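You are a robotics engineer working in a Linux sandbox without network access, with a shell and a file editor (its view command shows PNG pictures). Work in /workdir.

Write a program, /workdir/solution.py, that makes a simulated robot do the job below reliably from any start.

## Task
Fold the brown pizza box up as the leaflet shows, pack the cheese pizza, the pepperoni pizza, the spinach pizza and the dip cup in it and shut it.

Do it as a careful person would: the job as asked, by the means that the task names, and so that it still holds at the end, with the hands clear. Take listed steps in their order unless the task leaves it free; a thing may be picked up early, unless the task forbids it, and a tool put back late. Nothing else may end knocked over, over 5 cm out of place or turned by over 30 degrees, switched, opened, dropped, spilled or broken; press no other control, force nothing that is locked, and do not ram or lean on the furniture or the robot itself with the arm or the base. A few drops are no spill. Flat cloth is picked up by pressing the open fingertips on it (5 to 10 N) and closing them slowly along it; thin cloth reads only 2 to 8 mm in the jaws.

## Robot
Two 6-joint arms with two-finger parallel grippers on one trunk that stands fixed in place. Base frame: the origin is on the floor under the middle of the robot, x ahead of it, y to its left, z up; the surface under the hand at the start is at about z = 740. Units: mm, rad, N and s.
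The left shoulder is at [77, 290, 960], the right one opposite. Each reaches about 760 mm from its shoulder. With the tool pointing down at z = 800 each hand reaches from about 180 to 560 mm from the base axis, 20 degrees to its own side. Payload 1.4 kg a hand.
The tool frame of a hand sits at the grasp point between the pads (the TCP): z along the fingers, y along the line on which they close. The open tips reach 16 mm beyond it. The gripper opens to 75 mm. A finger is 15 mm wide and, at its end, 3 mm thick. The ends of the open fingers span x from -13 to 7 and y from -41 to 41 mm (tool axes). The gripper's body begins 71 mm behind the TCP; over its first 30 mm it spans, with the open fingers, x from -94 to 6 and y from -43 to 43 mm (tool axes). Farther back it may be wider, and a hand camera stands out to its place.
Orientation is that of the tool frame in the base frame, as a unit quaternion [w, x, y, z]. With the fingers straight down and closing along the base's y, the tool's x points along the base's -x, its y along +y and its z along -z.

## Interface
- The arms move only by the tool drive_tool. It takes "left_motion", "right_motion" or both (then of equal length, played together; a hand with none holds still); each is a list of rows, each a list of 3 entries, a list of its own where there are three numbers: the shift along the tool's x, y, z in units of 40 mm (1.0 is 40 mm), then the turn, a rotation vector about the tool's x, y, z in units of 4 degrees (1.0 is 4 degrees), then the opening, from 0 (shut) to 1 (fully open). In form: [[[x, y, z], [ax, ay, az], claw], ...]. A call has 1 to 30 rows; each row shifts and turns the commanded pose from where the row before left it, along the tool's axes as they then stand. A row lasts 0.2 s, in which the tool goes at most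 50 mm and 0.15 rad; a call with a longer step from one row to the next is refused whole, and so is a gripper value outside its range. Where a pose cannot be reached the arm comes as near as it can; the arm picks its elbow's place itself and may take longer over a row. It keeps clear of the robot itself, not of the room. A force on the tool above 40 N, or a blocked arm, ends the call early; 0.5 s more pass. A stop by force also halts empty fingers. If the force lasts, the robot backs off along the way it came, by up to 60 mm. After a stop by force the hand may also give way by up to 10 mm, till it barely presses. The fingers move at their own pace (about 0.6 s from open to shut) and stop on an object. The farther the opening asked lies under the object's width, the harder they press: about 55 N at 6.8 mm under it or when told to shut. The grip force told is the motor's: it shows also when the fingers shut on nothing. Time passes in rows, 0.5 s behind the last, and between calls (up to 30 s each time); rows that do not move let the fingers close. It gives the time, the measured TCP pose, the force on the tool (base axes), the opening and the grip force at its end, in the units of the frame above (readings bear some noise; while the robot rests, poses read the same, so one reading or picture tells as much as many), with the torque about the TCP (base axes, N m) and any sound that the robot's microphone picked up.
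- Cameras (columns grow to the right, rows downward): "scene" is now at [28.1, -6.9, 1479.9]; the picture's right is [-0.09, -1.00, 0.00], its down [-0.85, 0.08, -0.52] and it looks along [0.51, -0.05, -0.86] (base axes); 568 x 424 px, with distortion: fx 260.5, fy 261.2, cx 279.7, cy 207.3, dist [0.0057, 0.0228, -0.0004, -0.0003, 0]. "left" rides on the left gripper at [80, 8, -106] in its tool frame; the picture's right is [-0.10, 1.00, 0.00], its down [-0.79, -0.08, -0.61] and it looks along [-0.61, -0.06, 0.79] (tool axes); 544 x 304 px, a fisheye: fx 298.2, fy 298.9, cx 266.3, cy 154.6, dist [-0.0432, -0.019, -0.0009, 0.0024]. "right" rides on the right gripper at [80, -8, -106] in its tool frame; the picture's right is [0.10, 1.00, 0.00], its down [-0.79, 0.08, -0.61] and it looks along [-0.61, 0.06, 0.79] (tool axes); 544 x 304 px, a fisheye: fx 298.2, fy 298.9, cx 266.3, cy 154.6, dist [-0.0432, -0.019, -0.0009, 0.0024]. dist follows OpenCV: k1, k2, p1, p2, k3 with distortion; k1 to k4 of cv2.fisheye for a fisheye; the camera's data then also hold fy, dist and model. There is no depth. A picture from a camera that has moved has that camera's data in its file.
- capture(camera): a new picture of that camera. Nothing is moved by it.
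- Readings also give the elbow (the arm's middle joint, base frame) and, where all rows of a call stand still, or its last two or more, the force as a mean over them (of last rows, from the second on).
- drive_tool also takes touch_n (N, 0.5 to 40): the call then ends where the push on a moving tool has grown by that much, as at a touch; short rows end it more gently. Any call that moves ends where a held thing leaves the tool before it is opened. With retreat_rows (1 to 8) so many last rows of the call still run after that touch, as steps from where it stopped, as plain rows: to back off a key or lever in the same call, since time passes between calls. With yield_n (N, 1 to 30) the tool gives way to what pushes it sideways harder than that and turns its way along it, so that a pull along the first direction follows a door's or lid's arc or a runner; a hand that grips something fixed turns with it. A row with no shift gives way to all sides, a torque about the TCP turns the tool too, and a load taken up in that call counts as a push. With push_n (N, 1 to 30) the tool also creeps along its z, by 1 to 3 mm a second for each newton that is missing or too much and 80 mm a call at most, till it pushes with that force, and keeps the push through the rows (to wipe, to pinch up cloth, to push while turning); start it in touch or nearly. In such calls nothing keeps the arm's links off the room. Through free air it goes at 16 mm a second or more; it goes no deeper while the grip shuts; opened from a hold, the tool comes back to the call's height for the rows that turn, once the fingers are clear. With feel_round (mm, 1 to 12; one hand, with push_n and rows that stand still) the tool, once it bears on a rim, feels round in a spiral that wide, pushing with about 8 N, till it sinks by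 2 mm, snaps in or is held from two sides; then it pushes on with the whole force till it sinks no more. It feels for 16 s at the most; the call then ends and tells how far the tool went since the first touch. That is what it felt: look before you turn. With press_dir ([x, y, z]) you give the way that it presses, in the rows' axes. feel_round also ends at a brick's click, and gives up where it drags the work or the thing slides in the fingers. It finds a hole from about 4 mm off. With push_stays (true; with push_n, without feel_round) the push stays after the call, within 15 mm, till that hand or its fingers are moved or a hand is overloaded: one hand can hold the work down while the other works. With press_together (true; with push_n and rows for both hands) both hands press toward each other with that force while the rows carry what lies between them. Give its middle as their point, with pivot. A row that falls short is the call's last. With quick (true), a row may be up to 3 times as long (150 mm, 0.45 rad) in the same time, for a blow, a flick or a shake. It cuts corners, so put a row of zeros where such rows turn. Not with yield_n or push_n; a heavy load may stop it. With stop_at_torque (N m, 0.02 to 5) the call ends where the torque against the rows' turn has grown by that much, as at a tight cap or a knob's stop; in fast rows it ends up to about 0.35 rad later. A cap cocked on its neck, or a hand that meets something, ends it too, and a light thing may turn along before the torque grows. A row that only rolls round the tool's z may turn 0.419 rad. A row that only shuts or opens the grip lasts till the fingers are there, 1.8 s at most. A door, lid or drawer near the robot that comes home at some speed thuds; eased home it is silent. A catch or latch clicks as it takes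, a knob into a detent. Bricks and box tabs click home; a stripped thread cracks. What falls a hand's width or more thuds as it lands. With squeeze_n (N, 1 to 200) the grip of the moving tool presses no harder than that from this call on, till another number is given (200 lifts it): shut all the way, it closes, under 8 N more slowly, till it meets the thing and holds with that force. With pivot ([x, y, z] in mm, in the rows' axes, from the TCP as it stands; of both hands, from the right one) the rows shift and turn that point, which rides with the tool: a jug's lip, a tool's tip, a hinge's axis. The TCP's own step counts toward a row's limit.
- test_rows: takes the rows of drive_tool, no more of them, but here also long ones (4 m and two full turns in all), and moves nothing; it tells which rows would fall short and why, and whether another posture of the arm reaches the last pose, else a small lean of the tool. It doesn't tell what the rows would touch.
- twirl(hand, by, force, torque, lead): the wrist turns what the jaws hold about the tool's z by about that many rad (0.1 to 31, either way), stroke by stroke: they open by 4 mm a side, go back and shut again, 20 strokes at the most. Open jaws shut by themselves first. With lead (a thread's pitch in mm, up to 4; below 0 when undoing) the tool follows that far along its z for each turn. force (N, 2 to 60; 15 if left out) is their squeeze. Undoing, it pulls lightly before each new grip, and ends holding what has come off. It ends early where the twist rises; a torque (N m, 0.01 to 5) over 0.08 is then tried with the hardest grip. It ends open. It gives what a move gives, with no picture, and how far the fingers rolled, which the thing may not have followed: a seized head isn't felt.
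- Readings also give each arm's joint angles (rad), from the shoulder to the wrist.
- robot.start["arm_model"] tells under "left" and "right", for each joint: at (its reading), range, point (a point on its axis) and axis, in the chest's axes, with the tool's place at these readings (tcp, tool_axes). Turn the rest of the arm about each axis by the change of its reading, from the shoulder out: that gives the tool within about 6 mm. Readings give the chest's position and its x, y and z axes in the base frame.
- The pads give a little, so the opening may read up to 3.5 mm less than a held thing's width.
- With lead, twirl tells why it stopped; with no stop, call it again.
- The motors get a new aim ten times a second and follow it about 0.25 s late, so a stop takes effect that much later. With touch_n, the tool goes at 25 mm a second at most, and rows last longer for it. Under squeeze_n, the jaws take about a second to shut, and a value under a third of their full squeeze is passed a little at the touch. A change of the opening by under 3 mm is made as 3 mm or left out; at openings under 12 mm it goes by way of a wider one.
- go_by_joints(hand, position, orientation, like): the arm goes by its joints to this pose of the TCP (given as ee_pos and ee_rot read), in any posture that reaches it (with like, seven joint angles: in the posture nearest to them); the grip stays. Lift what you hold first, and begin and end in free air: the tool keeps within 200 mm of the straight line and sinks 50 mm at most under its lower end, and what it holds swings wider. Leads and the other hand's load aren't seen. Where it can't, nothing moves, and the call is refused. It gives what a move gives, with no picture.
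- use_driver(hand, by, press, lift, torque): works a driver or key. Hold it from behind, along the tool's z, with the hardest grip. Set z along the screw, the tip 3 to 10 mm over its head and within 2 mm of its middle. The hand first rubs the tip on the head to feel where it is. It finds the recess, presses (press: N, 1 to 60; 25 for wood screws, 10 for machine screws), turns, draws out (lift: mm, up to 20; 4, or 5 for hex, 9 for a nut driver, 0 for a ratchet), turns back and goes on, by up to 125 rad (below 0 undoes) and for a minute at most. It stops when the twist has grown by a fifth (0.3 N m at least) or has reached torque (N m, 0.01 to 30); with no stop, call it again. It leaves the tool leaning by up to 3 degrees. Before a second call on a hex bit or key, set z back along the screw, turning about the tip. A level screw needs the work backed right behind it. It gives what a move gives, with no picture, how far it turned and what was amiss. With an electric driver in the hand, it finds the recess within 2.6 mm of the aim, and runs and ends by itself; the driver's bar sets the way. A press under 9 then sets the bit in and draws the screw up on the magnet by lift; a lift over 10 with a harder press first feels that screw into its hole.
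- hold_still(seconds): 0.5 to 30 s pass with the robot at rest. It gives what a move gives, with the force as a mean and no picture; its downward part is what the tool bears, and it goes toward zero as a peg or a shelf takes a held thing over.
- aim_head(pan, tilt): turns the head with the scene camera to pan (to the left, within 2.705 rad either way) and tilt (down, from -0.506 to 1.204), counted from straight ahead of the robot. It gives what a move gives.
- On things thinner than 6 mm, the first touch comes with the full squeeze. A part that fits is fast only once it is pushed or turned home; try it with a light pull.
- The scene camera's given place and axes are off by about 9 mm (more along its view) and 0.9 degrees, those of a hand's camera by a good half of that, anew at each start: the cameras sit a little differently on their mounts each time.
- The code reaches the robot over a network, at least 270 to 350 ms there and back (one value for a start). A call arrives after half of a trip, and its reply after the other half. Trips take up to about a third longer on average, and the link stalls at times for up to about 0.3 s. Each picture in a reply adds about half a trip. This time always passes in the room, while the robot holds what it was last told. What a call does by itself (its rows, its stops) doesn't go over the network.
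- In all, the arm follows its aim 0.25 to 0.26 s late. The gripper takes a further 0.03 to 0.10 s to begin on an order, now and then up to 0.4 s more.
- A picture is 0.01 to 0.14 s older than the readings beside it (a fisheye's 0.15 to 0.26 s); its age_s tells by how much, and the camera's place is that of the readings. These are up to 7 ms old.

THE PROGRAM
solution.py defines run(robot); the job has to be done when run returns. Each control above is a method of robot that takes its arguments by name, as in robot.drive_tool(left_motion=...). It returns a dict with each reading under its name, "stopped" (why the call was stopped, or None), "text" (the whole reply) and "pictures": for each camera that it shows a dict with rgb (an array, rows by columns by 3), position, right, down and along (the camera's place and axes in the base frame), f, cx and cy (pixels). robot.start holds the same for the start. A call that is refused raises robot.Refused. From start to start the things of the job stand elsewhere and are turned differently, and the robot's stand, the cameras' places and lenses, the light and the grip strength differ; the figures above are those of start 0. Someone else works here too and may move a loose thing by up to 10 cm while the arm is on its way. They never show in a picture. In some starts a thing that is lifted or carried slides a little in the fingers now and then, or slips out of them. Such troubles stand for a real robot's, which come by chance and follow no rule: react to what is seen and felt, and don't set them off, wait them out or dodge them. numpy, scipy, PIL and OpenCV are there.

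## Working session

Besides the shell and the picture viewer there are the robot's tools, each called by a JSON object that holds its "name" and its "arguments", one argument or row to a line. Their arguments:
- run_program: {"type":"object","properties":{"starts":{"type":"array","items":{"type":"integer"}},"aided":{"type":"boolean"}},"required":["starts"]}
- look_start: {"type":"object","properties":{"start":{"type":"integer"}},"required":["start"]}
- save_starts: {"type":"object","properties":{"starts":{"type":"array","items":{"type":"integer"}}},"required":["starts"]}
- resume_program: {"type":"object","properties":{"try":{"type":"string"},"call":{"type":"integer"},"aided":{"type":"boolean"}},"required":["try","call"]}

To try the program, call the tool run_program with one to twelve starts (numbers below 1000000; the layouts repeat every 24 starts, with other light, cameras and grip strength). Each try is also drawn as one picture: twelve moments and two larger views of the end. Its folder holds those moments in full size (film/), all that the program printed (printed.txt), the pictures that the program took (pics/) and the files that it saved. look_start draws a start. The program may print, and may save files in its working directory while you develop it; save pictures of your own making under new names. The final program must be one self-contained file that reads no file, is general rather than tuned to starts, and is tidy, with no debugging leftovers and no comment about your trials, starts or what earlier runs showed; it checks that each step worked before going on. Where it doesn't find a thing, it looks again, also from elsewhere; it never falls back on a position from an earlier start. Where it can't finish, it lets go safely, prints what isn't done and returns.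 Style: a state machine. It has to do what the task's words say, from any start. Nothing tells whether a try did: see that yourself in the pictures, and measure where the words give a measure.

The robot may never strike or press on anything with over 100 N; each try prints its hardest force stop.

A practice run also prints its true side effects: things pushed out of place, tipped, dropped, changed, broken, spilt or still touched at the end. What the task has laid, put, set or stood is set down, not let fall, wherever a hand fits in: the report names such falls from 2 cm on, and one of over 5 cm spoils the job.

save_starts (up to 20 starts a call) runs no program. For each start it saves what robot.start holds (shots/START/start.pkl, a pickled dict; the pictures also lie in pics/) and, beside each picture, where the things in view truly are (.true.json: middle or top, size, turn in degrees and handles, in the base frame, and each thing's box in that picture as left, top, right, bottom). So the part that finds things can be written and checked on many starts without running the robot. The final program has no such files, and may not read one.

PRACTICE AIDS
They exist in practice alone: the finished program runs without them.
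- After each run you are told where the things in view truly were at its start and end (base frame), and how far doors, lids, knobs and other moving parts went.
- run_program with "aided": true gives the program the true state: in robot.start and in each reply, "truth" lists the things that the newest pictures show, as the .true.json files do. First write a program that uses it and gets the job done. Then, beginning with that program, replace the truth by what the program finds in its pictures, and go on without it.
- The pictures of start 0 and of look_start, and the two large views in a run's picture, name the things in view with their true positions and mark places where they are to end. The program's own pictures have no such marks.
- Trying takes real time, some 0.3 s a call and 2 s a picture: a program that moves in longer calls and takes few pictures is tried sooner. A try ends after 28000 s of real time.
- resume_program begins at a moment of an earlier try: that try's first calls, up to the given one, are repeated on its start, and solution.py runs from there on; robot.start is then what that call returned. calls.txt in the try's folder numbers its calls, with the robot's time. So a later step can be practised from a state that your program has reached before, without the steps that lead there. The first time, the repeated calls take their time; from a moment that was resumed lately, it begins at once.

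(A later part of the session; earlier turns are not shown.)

```bash
cd /workdir; cat dev/hook.py dev/ed.py dev/tr.sh dev/w.sh dev/exp.py; cat src/d_wares.py
```

```text
# ---- development only
import pickle, base64, sys, traceback
np.set_printoptions(precision=1, suppress=True, linewidth=200)
TRUE = {}
def true_name(n, side):
    n = n[16:].replace('lid wing', 'wing').replace('lid flap', 'flap')
    for a, b in (('left ', 'near '), ('right ', 'far '))  if side > 0 else (('left ', 'far '), ('right ', 'near ')):
        if n.startswith(a): return b + n[len(a):]
    return n
class Spy:
    def __init__(s, robot, n): s.r = robot; s.start = robot.start; s.n = n; s.Refused = robot.Refused; s.last = robot.start; s.take(robot.start); s.log = open('detail.txt', 'a')
    def take(s, r):
        for t in r.get('truth', []): TRUE[t['name']] = dict(t, call=s.n)
    def __getattr__(s, name):
        def call(**kw):
            r = getattr(s.r, name)(**kw); s.n += 1; s.take(r); s.last = r; s.clock = r.get('clock', getattr(s, '_c', 0)); s._c = s.clock
            for l in r.get('text', '').split('\n'):
                if 'leant' in l or l.startswith('heard'): print(f'#{s.n}', l)
            return r
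        if name.startswith('_'): raise AttributeError(name)
        return call
def true_angles(job, fresh=True):
    return {true_name(n, job.rig.box.lid_side): t['now'] for n, t in TRUE.items() if 'now' in t and (not fresh or t['call'] == job.rig.robot.n)}
def true_pose(job):
    t = TRUE['brown pizza box']; return V(*t['centre'][:2], t['yaw'] if job.rig.box.lid_side > 0 else t['yaw'] % 360 - 180)
JOB = None
def log(*a): print(f'#{JOB.rig.robot.n}', *a, file=JOB.rig.robot.log, flush=True)
def say(*a):
    log(*a)
    if a[0] not in QUIET: print(*a)
QUIET = ('stroke', 'over', 'press', 'beside', 'tuck', 'down', 'rub', 'free', 'seen', 'goes on after', 'whereabouts', 'place', 'team', 'disc', 'disc green', 'slope', 'width', 'transfer', 'moved px', '')
def tell(hand, tag=''):
    b = JOB.rig.box; now = hand.now(hand.aim.tip)
    say(tag, hand.name[0], 'tip', (now.point - b.centre) @ b.axes, 'off', (now.point - hand.aim.point) @ b.axes, 'load', hand.load() @ b.axes, 'F', hand.force, 'w', hand.width)
def show(tag=''):
    if not TRUE: return
    new = {k: round(v) for k, v in true_angles(JOB).items() if abs(v - SHOWN.get(k, 0)) > 1.5}; SHOWN.update(new)
    say(tag, 'TRUE', true_pose(JOB), TRUE['brown pizza box']['tilt'], new)
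SHOWN = {}
def peek(hand, tag, level=1):
    if TRUE and PEEK > level: JOB.rig.view(hand); show(tag)
def truly(thing): return V(*TRUE[thing.name]['centre']) - Z * thing.height / 2 if thing.name in TRUE else ''
def vdump(v): return dict(p=v.p, R=v.R, rgb=v.rgb, f=v.f, c=v.c, dist=v.dist, fisheye=v.fisheye, share=v.share)
def measured(job, free, view, close, guesses):
    rig = job.rig; since = rig.robot.n - 4; got = dict(rig.box.angles); views = [view, close]
    if not TRUE: return say('got', *(round(got[n]) for n in free))
    truth = lambda: {true_name(n, rig.box.lid_side): t['now'] for n, t in TRUE.items() if 'now' in t and t['call'] >= since}
    if CHEAT: rig.box = rig.box.folded({n: a for n, a in truth().items() if n in free})
    if EXTRA:
        for hand in rig.hands: rig.park(hand)
        views.append(rig.look_from(*rig.vantage(job.fold.creases, True))); rig.fit(views[-1], skip=free)
    T = truth(); say('got', *(f'{round(got[n])}/{round(T.get(n, -99))}' for n in free)); show('')
    pickle.dump(dict(views=[vdump(v) for v in views], free=free, creases=job.fold.creases, outcomes=rig.outcomes, true=T, stale=true_angles(job, False), got=got, edge=rig.table_edge, leaflet=rig.leaflet,
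                     box=(*rig.box.centre[:2], rig.box.yaw, rig.box.lid_side, got), seen=(*guesses[0].centre[:2], guesses[0].yaw, guesses[0].lid_side, guesses[0].angles)), open(f'insp{rig.robot.n:04d}.pkl', 'wb'))
    if CHEAT: rig.box = rig.box.folded({n: a for n, a in T.items() if n in free})
_view = Rig.view
def view_hook(self, hand=None):
    v = _view(self, hand)
    if JOB.rig.box is not None:
        pickle.dump(dict(p=v.p, R=v.R, depends=v.depends, noise=v.noise, doubt=self.doubt, box=dict(centre=self.box.centre, yaw=self.box.yaw, lid_side=self.box.lid_side, angles=self.box.angles), true=true_angles(JOB, False) if TRUE else None, fresh=true_angles(JOB) if TRUE else None,
                         pose=true_pose(JOB) if TRUE else None, rgb=v.rgb, f=v.f, c=v.c, dist=v.dist, fisheye=v.fisheye), open(f'view{self.robot.n:04d}.pkl', 'wb'))
    return v
Rig.view = view_hook
_fit = Rig.fit
def fit_hook(self, view, *a, **k):
    ok = _fit(self, view, *a, **k); b = self.box
    log('fit', 'hand' if view.fisheye else 'scene', f'{view.share:.2f}', V(*b.centre[:2], b.yaw), 'err', V(*b.centre[:2], b.yaw) - true_pose(JOB) if 'brown pizza box' in TRUE else '')
    return ok
Rig.fit = fit_hook
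_follow = Rig.follow
def follow_hook(self, plans, *a, **k):
    try: _follow(self, plans, *a, **k)
    finally:
        who = sys._getframe(1); who = who.f_back if who.f_code.co_name in ('move', 'work') else who
        for hand in plans:
            b = self.box; now = hand.now(hand.aim.tip)
            print(f'#{self.robot.n}', who.f_code.co_name, hand.name[0], 'aim', (hand.aim.point - b.centre) @ b.axes, 'off', (now.point - hand.aim.point) @ b.axes, 'f', hand.aim.force @ b.axes, 'load', hand.load() @ b.axes, 'F', hand.force @ b.axes, 'w', hand.width, self.robot.last.get('heard', ''), *[l for l in self.robot.last['text'].split('\n') if 'leant' in l], file=self.robot.log, flush=True)
Rig.follow = follow_hook
def thing_named(n): return next(t for t in THINGS if t.name == n)
class Pk(pickle.Pickler):
    def reducer_override(s, o):
        if isinstance(o, View): return object.__new__, (View,), dict(f=o.f, c=o.c, dist=o.dist, fisheye=o.fisheye, rgb=o.rgb[..., :0].copy(), hidden=o.hidden.astype(np.uint8))
        return (thing_named, (o.name,)) if isinstance(o, Thing) else NotImplemented
    def persistent_id(s, o): return ('cls', 'thing_named') if o is thing_named else 'robot' if isinstance(o, Spy) else ('cls', o.__name__) if isinstance(o, type) and globals().get(o.__name__) is o and o.__name__ != 'Rotation' else None
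def run(robot):
    global JOB
    import io
    if RESUME:
        class Un(pickle.Unpickler):
            def persistent_load(s, k): return spy if k == 'robot' else globals()[k[1]]
        spy = Spy(robot, RESUME[0]); JOB, state, old = Un(io.BytesIO(__import__('zlib').decompress(base64.b64decode(RESUME[1])))).load(); TRUE.update({k: v for k, v in old.items() if k not in TRUE}); state = FIRST or state; JOB.rig.__dict__.setdefault('clicks', 0)
    else:
        spy = Spy(robot, 0); JOB = Job(spy); state = 'survey'
    count = 0
    while state and state != LAST and (count := count + 1) <= MOST:
        try: state = JOB.step(state)
        except Exception: traceback.print_exc(limit=-3, file=sys.stdout); return
        if state not in ('inspect', 'choose'): Pk(open(f'ck{spy.n:04d}.pkl', 'wb')).dump((JOB, state, TRUE)); log(f'== {state if state != "make_fold" else JOB.fold.plan[5:]} t={spy.clock:.0f}'); print(f'[{spy.n} {state if state != "make_fold" else JOB.fold.plan[5:]}]', end=' ')
def sub(f,a,b,n=1):
    s=open(f).read(); assert a in s,(f,a); open(f,'w').write(s.replace(a,b,n))
def cut(f,a,b,new):
    s=open(f).read(); i=s.index(a); j=s.index(b,i) if b else len(s); open(f,'w').write(s[:i]+new+s[j:])
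P='/workdir/src/f_pack.py'
A,B,C,D,W,E,F,G=(f'/workdir/src/{n}.py' for n in 'a_geometry b_arm c_box d_vision d_wares e_rig f_hands g_job'.split())
#!/bin/bash
# tr.sh run from to : compact TRUE trace
grep "TRUE\|==" /workdir/runs/$1/detail.txt | grep -v "{}" | awk -F'[# ]' -v a=$2 -v b=$3 '$2>=a && $2<=b' | sed "s/TRUE \[[^]]*\] [0-9]* //; s/'//g; s/front ear/fe/g; s/back ear/be/g; s/ side/ s/g; s/near /n/g; s/far /f/g; s/front wall/W/g; s/wall top/T/g; s/inner wall/I/g; s/: / /g; s/,//g" | tr '\n' ' ' | sed 's/#[0-9]* ==/\n==/g; s/#[0-9]* stroke//g; s/  */ /g' | cut -c1-${W:-500}; echo
#!/bin/bash
# w.sh run from to : working hand's lines only
awk -F'[# ]' -v a=$2 -v b=$3 '$2>=a && $2<=b' /workdir/runs/$1/detail.txt | grep -v "fit \|whereab\|press \|withdraw\|let_up\|look_from\|place \|{}\|== \|${4:-zzz}" | grep -v "f \[[^]]*-\(28\|20\|18\|16\|15\)\. *\] load" | sed "s/TRUE \[[^]]*\] [0-9]* //; s/\[ */[/g; s/  */ /g; s/\. / /g; s/\.\]/]/g; s/ \]/]/g; s/ bend / /; s/ aim / /; s/ stroke / /; s/'//g; s/ F \[[^]]*\]//; s/-0 /0 /g" | cut -c1-${W:-150}
def exp(self):
    rig=self.rig; hand,strokes,stance,press,_=self.plan_wing(); holder=rig.other(hand); name=self.fold.creases[0]
    first=strokes[0][0].but(force=0*Z); edge=strokes[1][0]; out=unit(first.point-edge.point)
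    rig.press(holder,stance,press); rig.travel(hand,first.shifted(22*Z)); rig.land(hand,first); offset=(hand.now(first.tip).point[2]-TABLE)*Z
    print('offset',offset[2])
    V_=[(F,7,0,1,0) for F in (20,12,7)]+[(F,7,0,0,0) for F in (20,12,7)]+[(12,d,0,0,0) for d in (2,13)]+[(F,7,t,0,0) for t in (-9,9,18) for F in (18,9)]+[(F,7,0,0,y) for y in (-15,15) for F in (18,9)]
    for F,down,tilt,line,yaw in V_:
        R=rot(Z,yaw)@rot(np.cross(Z,out),tilt)@first.R
        a=edge.but(R=R).shifted(offset)
        go=rig.work if line else (lambda h,aims,**k: rig.follow({h:aims},**k))
        try:
            go(hand,[a.shifted(8*out+10*Z,force=0*Z), a.shifted(8*out,force=-down*Z),a.but(force=-down*Z-5*out), a.but(force=-down*Z-F*out)],speed=5)
            o=(hand.now(a.tip).point-a.point)
            go(hand,[a.shifted(3.5*Z,force=5*Z-F*out), a.shifted(7*Z, force=8*Z-F*out)],speed=5,still=3)
            o2=(hand.now(a.tip).point-a.point)
            rig.view(hand); print((F,down,tilt,line,yaw),round(true_angles(self).get(name,-99)),f'{o@out:.0f} {o[2]:.0f} {o2@out:.0f} {o2[2]:.0f}',end=' | ')
            go(hand,[a.shifted(4*Z,force=0*Z), a.shifted(10*out+4*Z, force=0*Z),a.shifted(10*out+20*Z, force=0*Z),a.shifted(-14*out+20*Z, force=0*Z),a.shifted(-14*out+3*Z, force=-6*Z),a.shifted(-14*out+12*Z, force=0*Z)],speed=8)
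        except Trouble as e: print('T',str(e)[:60])
Job.exp=exp


# ---------------------------------------------------------------- the things to be packed

CIRCLE = rot(Z, np.arange(0, 360, 7.5))[:, :, 0]


@dataclass(frozen=True)
class Thing:
    """A round thing with a disc on its top, a pizza's sauce or the cup's lid. Its colours are those of the middle, the disc's rim,
    what is next to that and what is round about, each as redness, blueness, brightness and unevenness."""
    name: str
    width: float
    height: float
    disc: float         # the disc's radius
    level: float        # its height over the foot
    contrast: tuple     # weights of redness, blueness and brightness that set it off
    colours: tuple
    leeway: float       # how badly its colours may fit

    def balls(self, middle):
        """Balls all round its side, for any leading axes of its middle."""
        return middle[..., None, :] + CIRCLE[::6] * (self.width - self.height) / 2, np.full(8, self.height / 2 + 1)


def pizza(topping, leeway, *colours):
    return Thing(topping + ' pizza', 55, 17, 20.8, 15, (1, .3, 0), (*colours, (.45, -.15, 0, .15)), leeway)


THINGS = (pizza('cheese', 60, (.51, -.26, .37, .1), (.8, -.36, -.13, .08), (.67, -.23, 0, .06)),
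          pizza('pepperoni', 60, (.92, -.15, -.32, .17), (.89, -.21, -.24, .11), (.68, -.2, -.07, .07)),
          pizza('spinach', 30, (.35, -.33, .1, .12), (.72, -.33, -.13, .1), (.63, -.22, 0, .07)),
          Thing('dip cup', 46, 20, 23.9, 20, (0, .7, .4), ((.25, .25, .47, .01), (.29, .22, .45, .03), (.4, .09, .15, .08), (.4, -.1, -.05, .15)), 22))


def sightings(view, level=27., cell=2.5):
    """For each thing the places at that level, likeliest first, where a view shows its colours."""
    grid = np.stack(np.meshgrid(np.arange(150, 900, cell), np.arange(-780, 780, cell), [TABLE + level], indexing='ij'), -1)[:, :, 0]
    shown, radius, rings = view.colours(grid), np.hypot(*np.mgrid[-15:16, -15:16]) * cell, []
    shown = cv2.GaussianBlur(shown, (0, 0), 2.4 / cell) if view.fisheye else shown
    for inner, outer in ((0, 12), (18, 22), (23, 27), (32, 37)):
        ring = ((radius >= inner) & (radius < outer)).astype(np.float32)
        mean, square = (cv2.filter2D(image, -1, ring / ring.sum()) for image in (shown, shown[..., 0] ** 2))
        rings.append(np.dstack([mean, np.sqrt(abs(square - mean[..., 0] ** 2))]))
    leeway = V([.05, .12, .07, .04], [.07, .12, .09, .04], [.05, .05, .07, .03], [.2, .07, .15, .15])
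    misfits, found, around = {}, {}, np.ones((25, 25))
    for thing in THINGS:
        off = np.stack(rings, 2) - thing.colours
        misfits[thing] = (((off - off[:, :, :3].mean(2, keepdims=True) * [.3, .3, .7, 0]) / leeway) ** 2).sum((2, 3))
    best = cv2.erode(np.min(list(misfits.values()), 0), around)
    for thing, misfit in misfits.items():
        likely = (misfit == cv2.erode(misfit, around)) & (misfit < best + 6) & (misfit < thing.leeway) & view.shows(grid, 8)
        found[thing] = grid[likely][np.argsort((2 * misfit - best)[likely])]
    return found


def locate(view, thing, top):
    """The middle of a thing's foot, from a close view of its disc near that place; None if there is no such disc.
    The disc's size and the colour round it tell whether the thing stands on a board or on the table."""
    radii, radius = np.arange(13, 32, .5), thing.disc
    for reach in (6, 4, 2.5):
        tint = cv2.GaussianBlur(view.colours(top + CIRCLE[:, None] * radii[:, None]) @ V(*thing.contrast), (5, 1), 0)
        fall = (tint[:, :-4] - tint[:, 4:]) * (abs(radii[2:-2] - radius) < reach)
        edges, weight, terms = radii[2:-2][fall.argmax(1)], np.clip(fall.max(1), 1e-3, .2), np.c_[CIRCLE[:, :2], np.ones(len(CIRCLE))]
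        fit = V(0, 0, radius)
        for scale in (4, 2, 1, .7):
            trust = weight / (1 + ((terms @ fit - edges) / scale) ** 2)
            fit = np.linalg.lstsq(terms * trust[:, None], edges * trust, rcond=None)[0]
        top, radius = top + V(*fit[:2], 0), fit[2]
    share = (abs(terms @ fit - edges) < 1.2).mean()
    ray = top - view.p
    height = view.p[2] + ray[2] * thing.disc / radius - thing.level - TABLE
    say('disc', thing.name, round(share, 2), round(radius, 2), round(height, 1))
    if share < .55 or not -15 < height < 27:
        return None
    green = is_green(np.log(sample(view.rgb, view.project(top + CIRCLE * 35 - thing.level * Z)) + 12.)).mean()
    say('disc green', green)
    ground = TABLE + BOARD * (height - BOARD / 2 > 25 * (green - .4))
    return view.on_level(top, ground + thing.level) - thing.level * Z
```

View /workdir/start0/pics/000_scene.png

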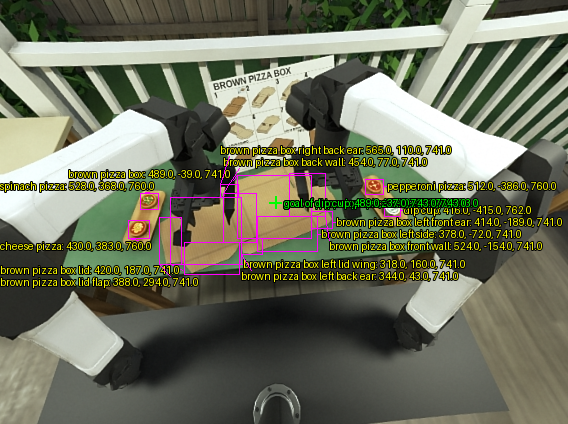

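```bash
cd /workdir; for r in 074_start4 074_start2; do grep "==" runs/$r/detail.txt | head -4 | tr '\n' ' '; echo; done; a=$(grep "== side" runs/074_start4/detail.txt | head -1 | tr -dc '0-9 ' | awk '{print $1}'); dev/w.sh 074_start4 $a $((a+75)) | head -60
```

```text
#6 == calibrate t=10 #47 == shift t=102 #68 == side t=149 #122 == side t=269 
#6 == calibrate t=10 #47 == shift t=103 #66 == shift t=148 #86 == side t=193 
#68 team 2.2 right [148 -60 0] [-0.19, 0.26, -0.95] holder [-35 -60 3] [0.48, -0.25, -0.84]
#70 land l [-35 -60 8] off [-3.5 -0.1 1.6] f [0 0 0] load [2.9 -0.6 -2.9] w 0.0 
#71 land l [-35 -60 2] off [-3.4 -0.1 2.3] f [0 0 0] load [3 -0.9 -2.9] w 0.0 
#72 land l [-35 -60 0.3] off [-3 -0.5 3.6] f [0 0 0] load [3.6 -1.1 -4.2] w 0.0 
#73 land l [-35 -60 -1.4] off [-2.1 -0.5 5] f [0 0 0] load [3.9 -1.3 -5.4] w 0.0 
#74 land l [-35 -60 -3.1] off [-1.5 -0.7 6.2] f [0 0 0] load [5.2 -1.8 -8] w 0.0 
#78 land r [148 -60 5] off [-0.7 -1.3 4.1] f [0 0 0] load [0.4 0.6 -5.4] w 75.0 
#79 land r [148 -60 -1] off [-0.8 -1.6 3.4] f [0 0 0] load [0.5 0.7 -4.5] w 75.0 
#80 land r [148 -60 -2.7] off [-1 -1.6 3.5] f [0 0 0] load [0.2 0.6 -4.5] w 75.0 
#81 land r [148 -60 -4.4] off [-1 -1.6 4.1] f [0 0 0] load [0.2 0.6 -5.1] w 75.0 
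#82 land r [148 -60 -6.1] off [-1 -1.5 5.4] f [0 0 0] load [0.3 0.6 -6.9] w 75.0 
#83 land r [148 -60 -7.8] off [-1.1 -1.3 6.5] f [0 0 0] load [0.5 0.6 -8.3] w 75.0 
#84 r [148 -59.9 -1.1] off [-1.6 -1.4 0.2] f [0 0 -7] load [0 0.3 -6.9] w 75.0 
#86 r [140 -59.9 -1.1] off [-9 -1.4 -2.5] f [-20 0 -7] load [-18.4 -0.2 -3.2] w 75.0 
#88 r [147.6 -59.9 13.9] off [-2.5 1.1 2.6] f [0 0 0] load [0.6 -0.4 -3.3] w 75.0 
#89 {far side: 7}
#90 r [148.3 -59.9 -1.1] off [-4.9 0.2 0.5] f [0 0 -7] load [0.7 -0.4 -7.6] w 74.8 
#92 r [139.4 -59.9 -1.1] off [-2.4 2.1 -0.6] f [-10 0 -7] load [-9.9 -1 -5.4] w 75.0 
#94 r [128.7 -59.9 22.2] off [-0.6 1.9 -0.3] f [-9.4 0 7.1] load [-9.2 -0.8 8.1] w 75.0 
#95 {far side: 34}
#96 r [103.2 -59.9 36.2] off [2.9 1.7 1.4] f [-6.9 0 3.1] load [-7.6 -0.4 1.8] w 56.3 
#97 {far side: 69}
#98 r [89.3 -59.9 36.1] off [-9.6 0.1 -0.8] f [-7.6 0 0.6] load [-5.6 -0.7 1] w 37.4 
#99 {far side: 108}
#100 r [79.3 -59.9 31.4] off [-8.8 -0.2 -1.7] f [-5.6 0 -2.3] load [-3.7 -0.5 -0.3] w 33.7 
#101 {far side: 125}
#102 r [70.9 -59.9 25.6] off [-5 0 -0.1] f [-3.2 0 -3.9] load [-1.9 -0.1 -4.7] w 33.5 
#103 {far front ear: -2, far side: 135, far back ear: -2}
#104 r [63.8 -59.9 17.5] off [4.4 0.2 2.4] f [-1.8 0 -5.2] load [-2.8 0.2 -8.4] w 33.7 
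#105 {far front ear: -7, far side: 138, far back ear: -7}
#106 bear_down r [63.8 -59.9 13.5] off [5.6 0.3 4.5] f [-1.8 0 -5.2] load [-2.7 0.5 -12.2] w 33.7 
#107 bear_down r [63.8 -59.9 11] off [7.3 0.7 5.2] f [-1.8 0 -5.2] load [-2.9 0.5 -13] w 33.7 
#108 bear_down r [63.8 -59.9 8.9] off [9.2 0.7 5.5] f [-1.8 0 -5.2] load [-3.3 0.6 -13.2] w 33.7 
#111 r [111 -59.9 60.8] off [-0.8 -1.9 -2] f [0 0 0] load [-0.4 0.4 3.6] w 58.8 
#122 got 82/82 0/-1 2/-1
#122 {far front ear: -1, far side: 82, far back ear: -1}
#122 team 3.5 left [-148 60 -6.5] [0.19, -0.26, -0.95] holder [20 40 3] [-0.17, 0.52, -0.84]
#124 land r [20 40 8] off [-0.7 -1.7 2.3] f [0 0 0] load [0.3 1.4 -1.1] w 0.0 
#125 land r [20 40 2] off [0.1 -1.7 2.3] f [0 0 0] load [-0.3 1.4 -1.4] w 0.0 
#126 land r [20 40 0.3] off [-0.3 -1.5 3.5] f [0 0 0] load [-0.5 1.8 -2.7] w 0.0 
#127 land r [20 40 -1.4] off [-0.9 -0.5 5] f [0 0 0] load [-0.5 1.8 -3.9] w 0.0 
#133 l [-148 60.1 -6.5] off [-3.5 0.6 1.6] f [0 0 0] load [1.7 -0.9 -6.8] w 75.0 
#135 l [-140 60.1 -6.5] off [7.6 -4.4 4.1] f [10 -1.3 3] load [9 -2.2 -6.9] w 75.0 
#137 l [-128.7 60.1 24.3] off [4.4 -4.8 1.1] f [9.4 -1.3 7.1] load [7.9 -0.3 5.6] w 75.0 
#138 {near side: 34}
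#139 l [-103.3 60.1 37.6] off [4.6 -4.7 4.6] f [6.9 -1.1 3.1] load [6.3 -0.8 -4.5] w 57.6 
#140 {near side: 75}
#141 l [-89.3 60.1 37.2] off [6.6 -5.1 4.3] f [6.3 -1.2 0.5] load [5.4 -1 -6.8] w 37.6 
#142 {near side: 97}
#143 l [-79.4 60.1 32.5] off [2.6 -4.6 3.2] f [5.4 -1.1 -2.3] load [5.3 -0.4 -7.5] w 33.8 
```

```bash
cd /workdir; cat src/a_geometry.py; sed -n 1,60p src/b_arm.py; cat dev/pry.py; python3 dev/pry.py 074
```

```text
"""Folds the brown pizza box up, packs three pizzas and the dip cup in it and shuts it. Units: mm, N, degrees unless named rad."""
import itertools
import re
from collections import Counter
from dataclasses import dataclass, field, replace
from functools import cached_property

import cv2
import numpy as np
from scipy.spatial.distance import cdist
from scipy.spatial.transform import Rotation

X, Y, Z = np.eye(3)
HANDS = ('left', 'right')
TABLE = 740.
BOARD = 12.


class Trouble(Exception):
    """A step did not go as it should."""


class NoRoom(Trouble):
    """A step cannot be done where the box stands."""


def V(*values):
    return np.array(values, float)


def norm(v):
    return np.linalg.norm(v, axis=-1)


def unit(v):
    v = np.asarray(v, float)
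    return v / (norm(v)[..., None] + 1e-12)


def spin(axis, rad):
    """Rotation matrices about one axis, for an angle or an array of angles."""
    x, y, z = unit(axis)
    k = V([0, -z, y], [z, 0, -x], [-y, x, 0])
    rad = np.asarray(rad, float)[..., None, None]
    return np.eye(3) + np.sin(rad) * k + (1 - np.cos(rad)) * (k @ k)


def rot(axis, degrees):
    return spin(axis, np.radians(degrees))


def rotvec(R):
    return Rotation.from_matrix(R).as_rotvec()


def rotmat(w):
    return Rotation.from_rotvec(w).as_matrix()


def apply(R, v):
    return (R @ np.asarray(v, float)[..., None])[..., 0]


def frame(z, x):
    """Axes with z as given and x as near to the given x as can be."""
    z = unit(z)
    x = unit(x - z * np.dot(x, z))
    return np.c_[x, np.cross(z, x), z]


# ---------------------------------------------------------------- the arms' geometry

WRIST = V(-44, 0, -166)                          # where the last two joint axes meet, in tool axes
TIPS = V(2, 0, 16)                               # the end of the shut fingers
PADS = V(1, 0, 10)                               # the middle of what they hold
STIFFNESS = V(290, 400, 260, 20, 18, 8)          # of the joints, N m / rad
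LOWEST = np.radians([-150, -88, 22, -88, -88, -118])
HIGHEST = np.radians([150, 118, 175, 88, 88, 118])


class Arm:
    """Closed-form kinematics of one arm. Joints: swing, shoulder, elbow, wrist pitch, wrist tilt, roll (rad); all take arrays."""
    UPPER, FORE, DROP, BEND = 264., 252.2, 74., np.radians(13.77)

    def __init__(self, side):
        self.side = side
        self.base = V(60, 300 * side, 960)

    def links(self, q):
        """Axes of the upper arm, forearm, wrist link and tool, and the places of shoulder, elbow, wrist pitch, wrist and TCP."""
        q = np.moveaxis(np.asarray(q, float), -1, 0)
        swing = spin(Z, q[0])
        upper, fore, drop = (swing @ spin(Y, a) for a in (q[1], q[1] + q[2] - self.BEND, q[1] + q[2] + q[3]))
        tool = drop @ spin(X, q[4]) @ spin(Z, q[5])
        shoulder = self.base + 20 * swing[..., 0]
        elbow = shoulder + self.UPPER * upper[..., 2]
        pitch = elbow + self.FORE * fore[..., 2]
        wrist = pitch + self.DROP * drop[..., 2]
        return (upper, fore, drop, tool), (shoulder, elbow, pitch, wrist, wrist - tool @ WRIST)

    def pose(self, q):
        axes, places = self.links(q)
        return places[4], axes[3]

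    def joints(self, p, R):
        """Joint angles for a pose of the TCP; NaN where it is too far."""
        w = p + R @ WRIST - self.base
        swing = np.arctan2(w[..., 1], w[..., 0])
        M = spin(Z, -swing) @ R
        pitch = np.arctan2(M[..., 0, 2], M[..., 2, 2]) % (2 * np.pi)
        out, up = np.hypot(w[..., 0], w[..., 1]) - 20 - self.DROP * np.sin(pitch), w[..., 2] - self.DROP * np.cos(pitch)
        c = (out ** 2 + up ** 2 - self.UPPER ** 2 - self.FORE ** 2) / (2 * self.UPPER * self.FORE)
        bend = np.arccos(np.where(abs(c) <= 1, c, np.nan))
        shoulder = np.arctan2(out, up) - np.arctan2(self.FORE * np.sin(bend), self.UPPER + self.FORE * np.cos(bend))
        elbow = bend + self.BEND
        return np.stack([swing, shoulder, elbow, pitch - shoulder - elbow, -np.arcsin(np.clip(M[..., 1, 2], -1, 1)),
                         np.arctan2(M[..., 1, 0], M[..., 1, 1])], -1)

    def jacobian(self, q, point):
        """How a point of the tool moves (mm) and how the tool turns (rad) for each rad of each joint."""
        (upper, _, drop, tool), (shoulder, elbow, pitch, wrist, _) = self.links(q)
        axes = np.array([Z, upper[:, 1], upper[:, 1], upper[:, 1], drop[:, 0], tool[:, 2]])
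        return np.r_[np.cross(axes, point - np.array([self.base, shoulder, elbow, pitch, wrist, wrist])).T, axes.T]

    def balls(self, q, grip, table):
        """Centres and radii of the balls in a table like GUARD."""
        (_, fore, drop, tool), (_, _, pitch, wrist, tcp) = self.links(q)
        link = np.tile(table[:, 0].astype(int), 2)
import glob,re,sys
def nums(s): return [float(x) for x in re.findall(r'-?\d+\.?\d*',s)]
for f in sorted(sum((glob.glob(f'/workdir/runs/{r}_start*/detail.txt') for r in sys.argv[1:]),[])):
    L=open(f).read().split('\n'); team=None
    for i,l in enumerate(L):
        if '==' in l: st=l.split()[2]
        if ' team ' in l: team=l; hand=l.split()[3][0]; k=0
        m=re.match(r'#(\d+) bend (.) aim (\[.*?\]) off (\[.*?\]) f (\[.*?\]) load (\[.*?\]) F (\[.*?\])',l)
        if m and m[2]==hand and st in('side','wing','flap') and max(abs(x) for x in nums(m[5])[:2])>=19.9 and nums(m[5])[2]==-7:
            tr=[x for x in L[i:i+7] if 'TRUE' in x]; res=re.findall(r'(?:side|wing|flap)\': (\d+)',tr[-1]) if tr else ''
            if res and int(res[0])>=9 and st!='wing': continue
            print(f[14:26].replace('_start',':').split('/')[0],m[1],st[0],hand,nums(m[3]),re.search(r'\] (\[.*?\]) holder',team)[1],'off',nums(m[4]),'ld',nums(m[6]),'Fz',nums(m[7])[2],'->',*res)
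074:0 101 s r [140.0, -59.9, -0.4] [-0.19, 0.26, -0.95] off [-10.2, 1.7, -2.6] ld [-18.5, 3.2, -2.3] Fz 10.9 -> 7
074:14 105 s r [140.0, -59.8, -1.8] [-0.19, 0.25, -0.95] off [-10.1, 0.9, -2.3] ld [-17.7, -1.0, -5.2] Fz 6.3 -> 7
074:14 396 w l [127.9, 264.7, -2.4] [-0.19, -0.26, -0.95] off [-7.9, 3.0, -3.8] ld [-19.2, 2.7, -0.9] Fz 12.7 -> 3
074:2 101 s r [140.0, -30.0, 0.6] [-0.19, 0.48, -0.86] off [-7.7, -0.9, -3.5] ld [-19.0, -0.1, -1.5] Fz 9.0 -> 4
074:2 151 s l [-140.2, 0.1, 0.8] [0.19, -0.25, -0.95] off [7.1, 1.0, 1.4] ld [18.2, -6.2, -9.2] Fz 2.2 -> 6
074:2 425 w l [127.8, 289.9, -1.7] [-0.19, 0.25, -0.95] off [-9.2, -1.5, -3.0] ld [-18.3, -1.7, -2.8] Fz 9.8 -> 2
074:2 474 w r [-127.7, 265.0, 1.5] [0.18, 0.48, -0.86] off [11.5, -3.9, 1.2] ld [17.4, 8.5, -12.4] Fz 4.8 ->
074:2 514 w r [-127.7, 265.0, 1.1] [0.18, 0.48, -0.86] off [11.5, -2.6, 1.6] ld [17.8, 9.1, -12.6] Fz 5.3 -> 12
074:20 102 s l [139.9, -59.8, -1.4] [-0.19, -0.48, -0.86] off [-12.0, -2.2, -3.5] ld [-17.5, -2.6, -3.5] Fz 9.2 -> 6
074:20 192 s l [-140.0, 60.2, 3.2] [0.19, -0.26, -0.95] off [7.8, -2.0, 1.4] ld [18.3, 4.5, -9.1] Fz 3.1 -> 8
074:20 461 w r [127.8, 215.0, -1.8] [-0.18, 0.26, -0.95] off [-6.9, 2.5, -3.2] ld [-18.7, 1.5, -2.7] Fz 9.3 -> 6
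074:20 513 w r [-127.9, 289.9, -1.9] [0.19, -0.02, -0.98] off [10.6, -2.1, 2.3] ld [19.6, -5.8, -13.3] Fz 1.9 ->
074:20 551 w l [-127.7, 265.0, 6.5] [0.18, -0.48, -0.86] off [12.5, -4.4, 1.6] ld [17.5, 9.4, -11.6] Fz 6.6 ->
074:20 591 w l [-127.7, 265.0, 6.6] [0.18, -0.48, -0.86] off [12.3, -4.4, 1.8] ld [17.3, 9.0, -11.2] Fz 4.6 -> 4
074:21 81 s l [139.9, -29.8, -0.1] [-0.18, -0.48, -0.86] off [-9.1, -2.5, -3.2] ld [-18.3, 0.8, -2.1] Fz 9.2 -> 6
074:21 381 w r [127.7, 289.8, -3.2] [-0.19, -0.25, -0.95] off [-7.2, -6.1, -2.3] ld [-19.9, 0.3, -1.7] Fz 9.2 -> 7
074:4 86 s r [140.0, -59.9, -1.1] [-0.19, 0.26, -0.95] off [-9.0, -1.4, -2.5] ld [-18.4, -0.2, -3.2] Fz 8.6 -> 7
074:5 82 s r [139.9, -59.8, 0.0] [-0.19, 0.47, -0.86] off [-9.4, 0.7, -3.2] ld [-18.0, 1.0, -3.3] Fz 12.4 -> 6
074:5 435 w l [127.8, 239.9, -3.1] [-0.19, -0.25, -0.95] off [-9.7, 4.9, -3.3] ld [-18.6, 2.6, -2.4] Fz 8.4 ->
074:5 478 w l [127.8, 240.0, -3.0] [-0.19, -0.25, -0.95] off [-9.5, 4.0, -2.5] ld [-18.1, 2.9, -4.0] Fz 10.3 ->
074:5 521 w l [127.8, 239.9, -2.5] [-0.19, -0.26, -0.95] off [-9.3, 4.2, -3.3] ld [-18.5, 2.9, -2.6] Fz 10.4 ->
```

```bash
cd /workdir; cat runs/075_start5/printed.txt | tr '|' '\n' | head -30; grep -n "def plumb" -A8 src/b_arm.py; sed -n 60,108p src/b_arm.py
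```

```text
offset -3.45961873903218
(20, 7, 0, 1, 0) 4 -12 -3 -8 4 
 (12, 7, 0, 1, 0) 5 -2 -1 -6 5 
 (7, 7, 0, 1, 0) 5 1 -1 -5 6 
 (20, 7, 0, 0, 0) 1 -9 -3 -8 2 
 (12, 7, 0, 0, 0) 3 -4 -2 -6 4 
 (7, 7, 0, 0, 0) 5 1 -1 -5 5 
 (12, 2, 0, 0, 0) 4 -1 -1 -6 4 
 (12, 13, 0, 0, 0) 4 -3 -3 -6 5 
 (18, 7, -9, 0, 0) 2 -11 -4 -7 1 
 (9, 7, -9, 0, 0) 2 -4 -1 -5 3 
 #473 the left upper arm leant on something, up to 76 N
T a move ended early: stopped in row 7 (right hand): the force
#474 the left upper arm leant on something, up to 6 N
T a move ended early: left hand out of reach, approached as fa
T a pose is out of reach
T a pose is out of reach
#475 the left upper arm leant on something, up to 6 N
(18, 7, 0, 0, -15) 0 -9 -1 -70 14 
 (9, 7, 0, 0, -15) 0 -2 -1 -34 9 
 (18, 7, 0, 0, 15) 3 -7 -4 -13 4 
 (9, 7, 0, 0, 15) 3 -3 -1 -8 5 
 [490 None] 101:def plumb(way, tool_way=X, tip=TIPS):
102-    """Tool axes that put this point of the tool straight below the wrist, with that axis of the tool toward that way."""
103-    return frame(-Z, way) @ frame(tip - WRIST, tool_way).T
104-
105-
106-def slack(q):
107-    """Degrees left to the nearest joint limit; very negative out of reach."""
108-    return np.nan_to_num(np.degrees(np.minimum(q - LOWEST, HIGHEST - q).min(-1)), nan=-999)
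        link = np.tile(table[:, 0].astype(int), 2)
        half = table[:, 1:4] + np.multiply.outer(grip, table[:, 5])[..., None] * Y
        axes, origins = np.stack([tool, drop, fore], -3), np.stack([tcp, wrist, pitch], -2)
        return origins[..., link, :] + apply(axes[..., link, :, :], np.concatenate([half, half * [1, -1, 1]], -2)), np.tile(table[:, 4], 2)


# Pairs of balls, left and right of a link (0 tool, 1 wrist link, 2 forearm): link, x, y, z, radius, more y with open fingers.
# GUARD is what the robot keeps clear of itself, HULL what must not touch the room; HULL leaves out the fingers' ENDS.
GUARD = V([0, -16, 3, 5, 6, 37], [0, -9, 21, -21, 4, 37], [0, 1, 28, -61, 4, 37], [0, -87, 22, -58, 11, 36], [0, -94, 19, -83, 6, 5],
          [0, -20, 41, -96, 4, 0], [0, -46, 0, -156, 31, 2], [0, 89, 0, -131, 8, 0], [0, 86, 7, -108, 5, 0], [0, 28, 10, -117, 2, 0],
          [1, -74, 7, 7, 25, 0], [1, -12, 5, -34, 35, 0], [1, 16, 18, -4, 12, 0], [1, -71, 4, -21, 28, 0],
          [2, 1, 6, 4, 43, 0], [2, 21, 17, -4, 26, 0], [2, 12, 6, -46, 23, 0], [2, -18, 0, -41, 40, 0], [2, -28, 0, -104, 34, 0],
          [2, -33, 7, -150, 33, 0], [2, -47, 36, -210, 53, 0], [2, -3, 30, -252, 49, 0])
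HULL = V([0, -20, 4, -12, 3, 37], [0, -27, 5, -22, 5, 37], [0, -36, 6, -32, 5, 37], [0, -45, 8, -42, 5, 37], [0, -56, 9, -49, 6, 37],
         [0, -67, 10, -55, 6, 35], [0, -78, 11, -61, 6, 32], [0, -88, 12, -66, 7, 28], [0, 0, 4, -12, 6, 37], [0, -1, 7, -24, 6, 37],
         [0, 0, 12, -37, 6, 37], [0, 0, 18, -50, 7, 37], [0, -2, 26, -65, 8, 20], [0, -16, 9, -30, 6, 37], [0, -22, 15, -48, 7, 37],
         [0, -40, 18, -60, 7, 37], [0, -85, 35, -82, 10, 0], [0, -64, 35, -82, 10, 0], [0, -44, 35, -82, 10, 0], [0, -23, 35, -82, 10, 0],
         [0, -3, 35, -82, 10, 0], [0, -85, 12, -82, 10, 0], [0, -3, 12, -82, 10, 0], [0, -44, 10, -120, 28, 0], [0, 80, 12, -108, 24, 0],
         [0, 40, 10, -108, 14, 0], *GUARD[10:19])
ENDS = V([0, 0, 2, 11, 6, 37], [0, -10, 2, 4, 6, 37])


def joined(*parts):
    """Several sets of balls as one."""
    return np.concatenate([centres for centres, _ in parts], -2), np.concatenate([np.broadcast_to(radii, centres.shape[-2]) for centres, radii in parts])


def gap(a, b):
    """The least gap between the balls a (with any leading axes) and all of the balls b."""
    distances = cdist(a[0].reshape(-1, 3), b[0].reshape(-1, 3)) - np.broadcast_to(b[1], b[0].shape[:-1]).ravel()
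    return (distances.min(1, initial=999).reshape(a[0].shape[:-1]) - a[1]).min(-1)


def body_gap(balls):
    """The least gap to the plate that carries the arms and to their mounts."""
    (x, y, z), radii = np.moveaxis(balls[0], -1, 0), balls[1]
    plate = np.hypot(np.maximum(x - 164, 0), np.maximum(abs(z - 831) - 37, 0))
    mounts = np.hypot(np.maximum(np.hypot(x - 60, abs(y) - 300) - 69, 0), np.maximum(abs(z - 930) - 60, 0))
    return (np.minimum(plate, mounts) - radii).min(-1)


def plumb(way, tool_way=X, tip=TIPS):
    """Tool axes that put this point of the tool straight below the wrist, with that axis of the tool toward that way."""
    return frame(-Z, way) @ frame(tip - WRIST, tool_way).T


def slack(q):
    """Degrees left to the nearest joint limit; very negative out of reach."""
    return np.nan_to_num(np.degrees(np.minimum(q - LOWEST, HIGHEST - q).min(-1)), nan=-999)
```

```bash
cd /workdir; dev/w.sh 074_start5 428 445; echo; dev/w.sh 074_start20 505 525; echo; dev/w.sh 074_start2 468 484;  echo; dev/w.sh 074_start14 390 406
```

```text
#428 land l [135.7 240 5] off [-1.7 3.3 2] f [0 0 0] load [-0.4 -0.8 -2.2] w 75.0 
#429 land l [135.7 240 -1] off [-1.1 2.6 2.2] f [0 0 0] load [-0.2 -0.7 -2.7] w 75.0 
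#430 land l [135.7 240 -2.7] off [-1 3.1 1.6] f [0 0 0] load [-0.3 -0.9 -1.8] w 75.0 
#431 land l [135.7 240 -4.4] off [-1.6 3.2 1.6] f [0 0 0] load [-0.2 -0.8 -1.8] w 75.0 
#432 land l [135.7 240 -6.1] off [-0.7 3.5 2.6] f [0 0 0] load [-0.2 -1 -3.3] w 75.0 
#433 l [135.8 239.9 -3.1] off [-1.2 3.3 -0.5] f [0 0 -7] load [-0.6 -0.8 -5.8] w 74.8 
#435 l [127.8 239.9 -3.1] off [-9.7 4.9 -3.3] f [-20 3.7 -7] load [-18.6 2.6 -2.4] w 75.0 
#437 l [135.8 239.9 9.5] off [-1.5 1.3 1.3] f [0 0 0] load [0.2 -0.3 -1.7] w 75.0 
#439 l [136.2 239.9 -3.1] off [-4.2 2 -0.8] f [0 0 -7] load [0.7 -0.4 -6.5] w 74.8 
#441 l [127.3 239.9 -3.1] off [-1.9 -0.1 -2.5] f [-10 1.9 -7] load [-10.3 2.2 -2.9] w 75.0 
#443 l [118.3 239.9 16.3] off [0.1 2.4 -1.9] f [-9.5 1.9 7.1] load [-9.9 1.1 10.5] w 75.0 
#445 l [97 239.9 26.9] off [-36.8 10.3 -2.2] f [-7.6 1.7 3.1] load [0.8 -0.2 5] w 56.0 

#508 land r [-135.7 289.9 5] off [-0.6 -0.8 0.9] f [0 0 0] load [0.9 0 -1.3] w 74.7 
#509 land r [-135.7 289.9 -1] off [-0.4 -0.3 -0.1] f [0 0 0] load [0.4 0.2 0.7] w 74.7 
#510 land r [-135.7 289.9 -2.7] off [-0.8 -0.3 -0] f [0 0 0] load [0.6 0.1 -0.3] w 74.7 
#511 r [-135.9 289.9 -1.9] off [-1.8 0.2 -0.4] f [0 0 -7] load [0.3 -0.5 -8.7] w 74.4 
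#513 r [-127.9 289.9 -1.9] off [10.6 -2.1 2.3] f [20 -5 -7] load [19.6 -5.8 -13.3] w 75.0 
#515 r [-135.9 289.9 10.7] off [3.9 -1.6 -0.2] f [0 0 0] load [-1.2 1.2 2.3] w 74.7 
#517 r [-136.3 289.9 -1.9] off [-5.3 2.2 -0.3] f [0 0 -7] load [1.5 -1.5 -10.8] w 74.4 
#519 r [-127.4 289.9 -1.9] off [-10.1 2.7 0.2] f [10 -2.5 -7] load [13.1 -5.2 -17.5] w 75.0 
#521 r [-118.3 289.9 17.6] off [50.4 -12.1 12.1] f [9.5 -2.5 7.1] load [-6 5.7 21.1] w 74.7 
#523 r [-118.3 289.9 17.6] off [3 -2 -0.3] f [0 0 0] load [-1.6 3 9] w 74.7 

#470 land r [-135.6 265 5] off [2.3 -2.3 2.2] f [0 0 0] load [-0.3 2.7 -5.6] w 74.5 
#471 land r [-135.6 265 -1] off [1.7 -2.1 2.7] f [0 0 0] load [-0.1 2.8 -6] w 74.5 
#472 r [-135.7 265 1.5] off [1.4 -2.8 -0.6] f [0 0 -7] load [-0.8 0.2 -7.6] w 74.5 
#474 r [-127.7 265 1.5] off [11.5 -3.9 1.2] f [20 5.5 -7] load [17.4 8.5 -12.4] w 74.9 
#476 r [-135.7 265 14.1] off [2.9 -1.1 -0] f [0 0 0] load [-1 0.1 0.2] w 74.5 
#478 r [-136.1 265 1.5] off [0.6 -8.3 -0.9] f [0 0 -7] load [-0.1 3.5 -11.6] w 74.5 
#480 r [-127.2 265 1.5] off [6.8 -8 0.3] f [10 2.8 -7] load [8.4 6.7 -13] w 74.9 
#482 r [-118.2 265 20.9] off [37.3 23.3 20.3] f [9.5 2.8 7.1] load [-1.6 -3.7 4.6] w 74.5 
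#484 r [-118.2 265 20.9] off [5.5 2.2 3.5] f [0 0 0] load [-1.2 1.1 -3.9] w 74.5 

#390 land l [135.7 264.9 5] off [-1 3.2 1] f [0 0 0] load [-0.2 -0.9 -1.2] w 74.5 
#391 land l [135.7 264.9 -1] off [-1.3 3.1 0.1] f [0 0 0] load [-0.3 -0.8 0.2] w 74.5 
#392 land l [135.7 264.9 -2.7] off [-1.4 2.7 0.3] f [0 0 0] load [-0.3 -0.7 -0.1] w 74.5 
#393 land l [135.7 264.9 -4.4] off [-1.3 2.8 1.6] f [0 0 0] load [-0.4 -0.7 -1.8] w 74.5 
#394 l [135.9 264.7 -2.4] off [-2.2 2.7 -0.9] f [0 0 -7] load [-0.2 -0.6 -5.5] w 74.5 
#396 l [127.9 264.7 -2.4] off [-7.9 3 -3.8] f [-20 3.1 -7] load [-19.2 2.7 -0.9] w 75.0 
#398 l [135.9 264.7 10.1] off [-2.8 0.4 -0.5] f [0 0 0] load [0.1 0.2 1] w 74.5 
#399 {far wing: 3}
#400 l [136.3 264.7 -2.4] off [-4.9 1 -0.7] f [0 0 -7] load [0.3 0.1 -6] w 74.2 
#402 l [127.4 264.7 -2.4] off [-3.4 0.4 -2.8] f [-10 1.5 -7] load [-10.5 1.8 -2.1] w 75.0 
#404 l [118.4 264.7 17] off [4.5 -1.1 -4] f [-9.5 1.5 7.1] load [-11.1 2 14.5] w 75.0 
#405 {far wing: 23}
#406 l [97 264.7 27.6] off [15.3 -1.5 -1.5] f [-7.6 1.4 3.1] load [-12.4 1.6 9.4] w 56.8 
```

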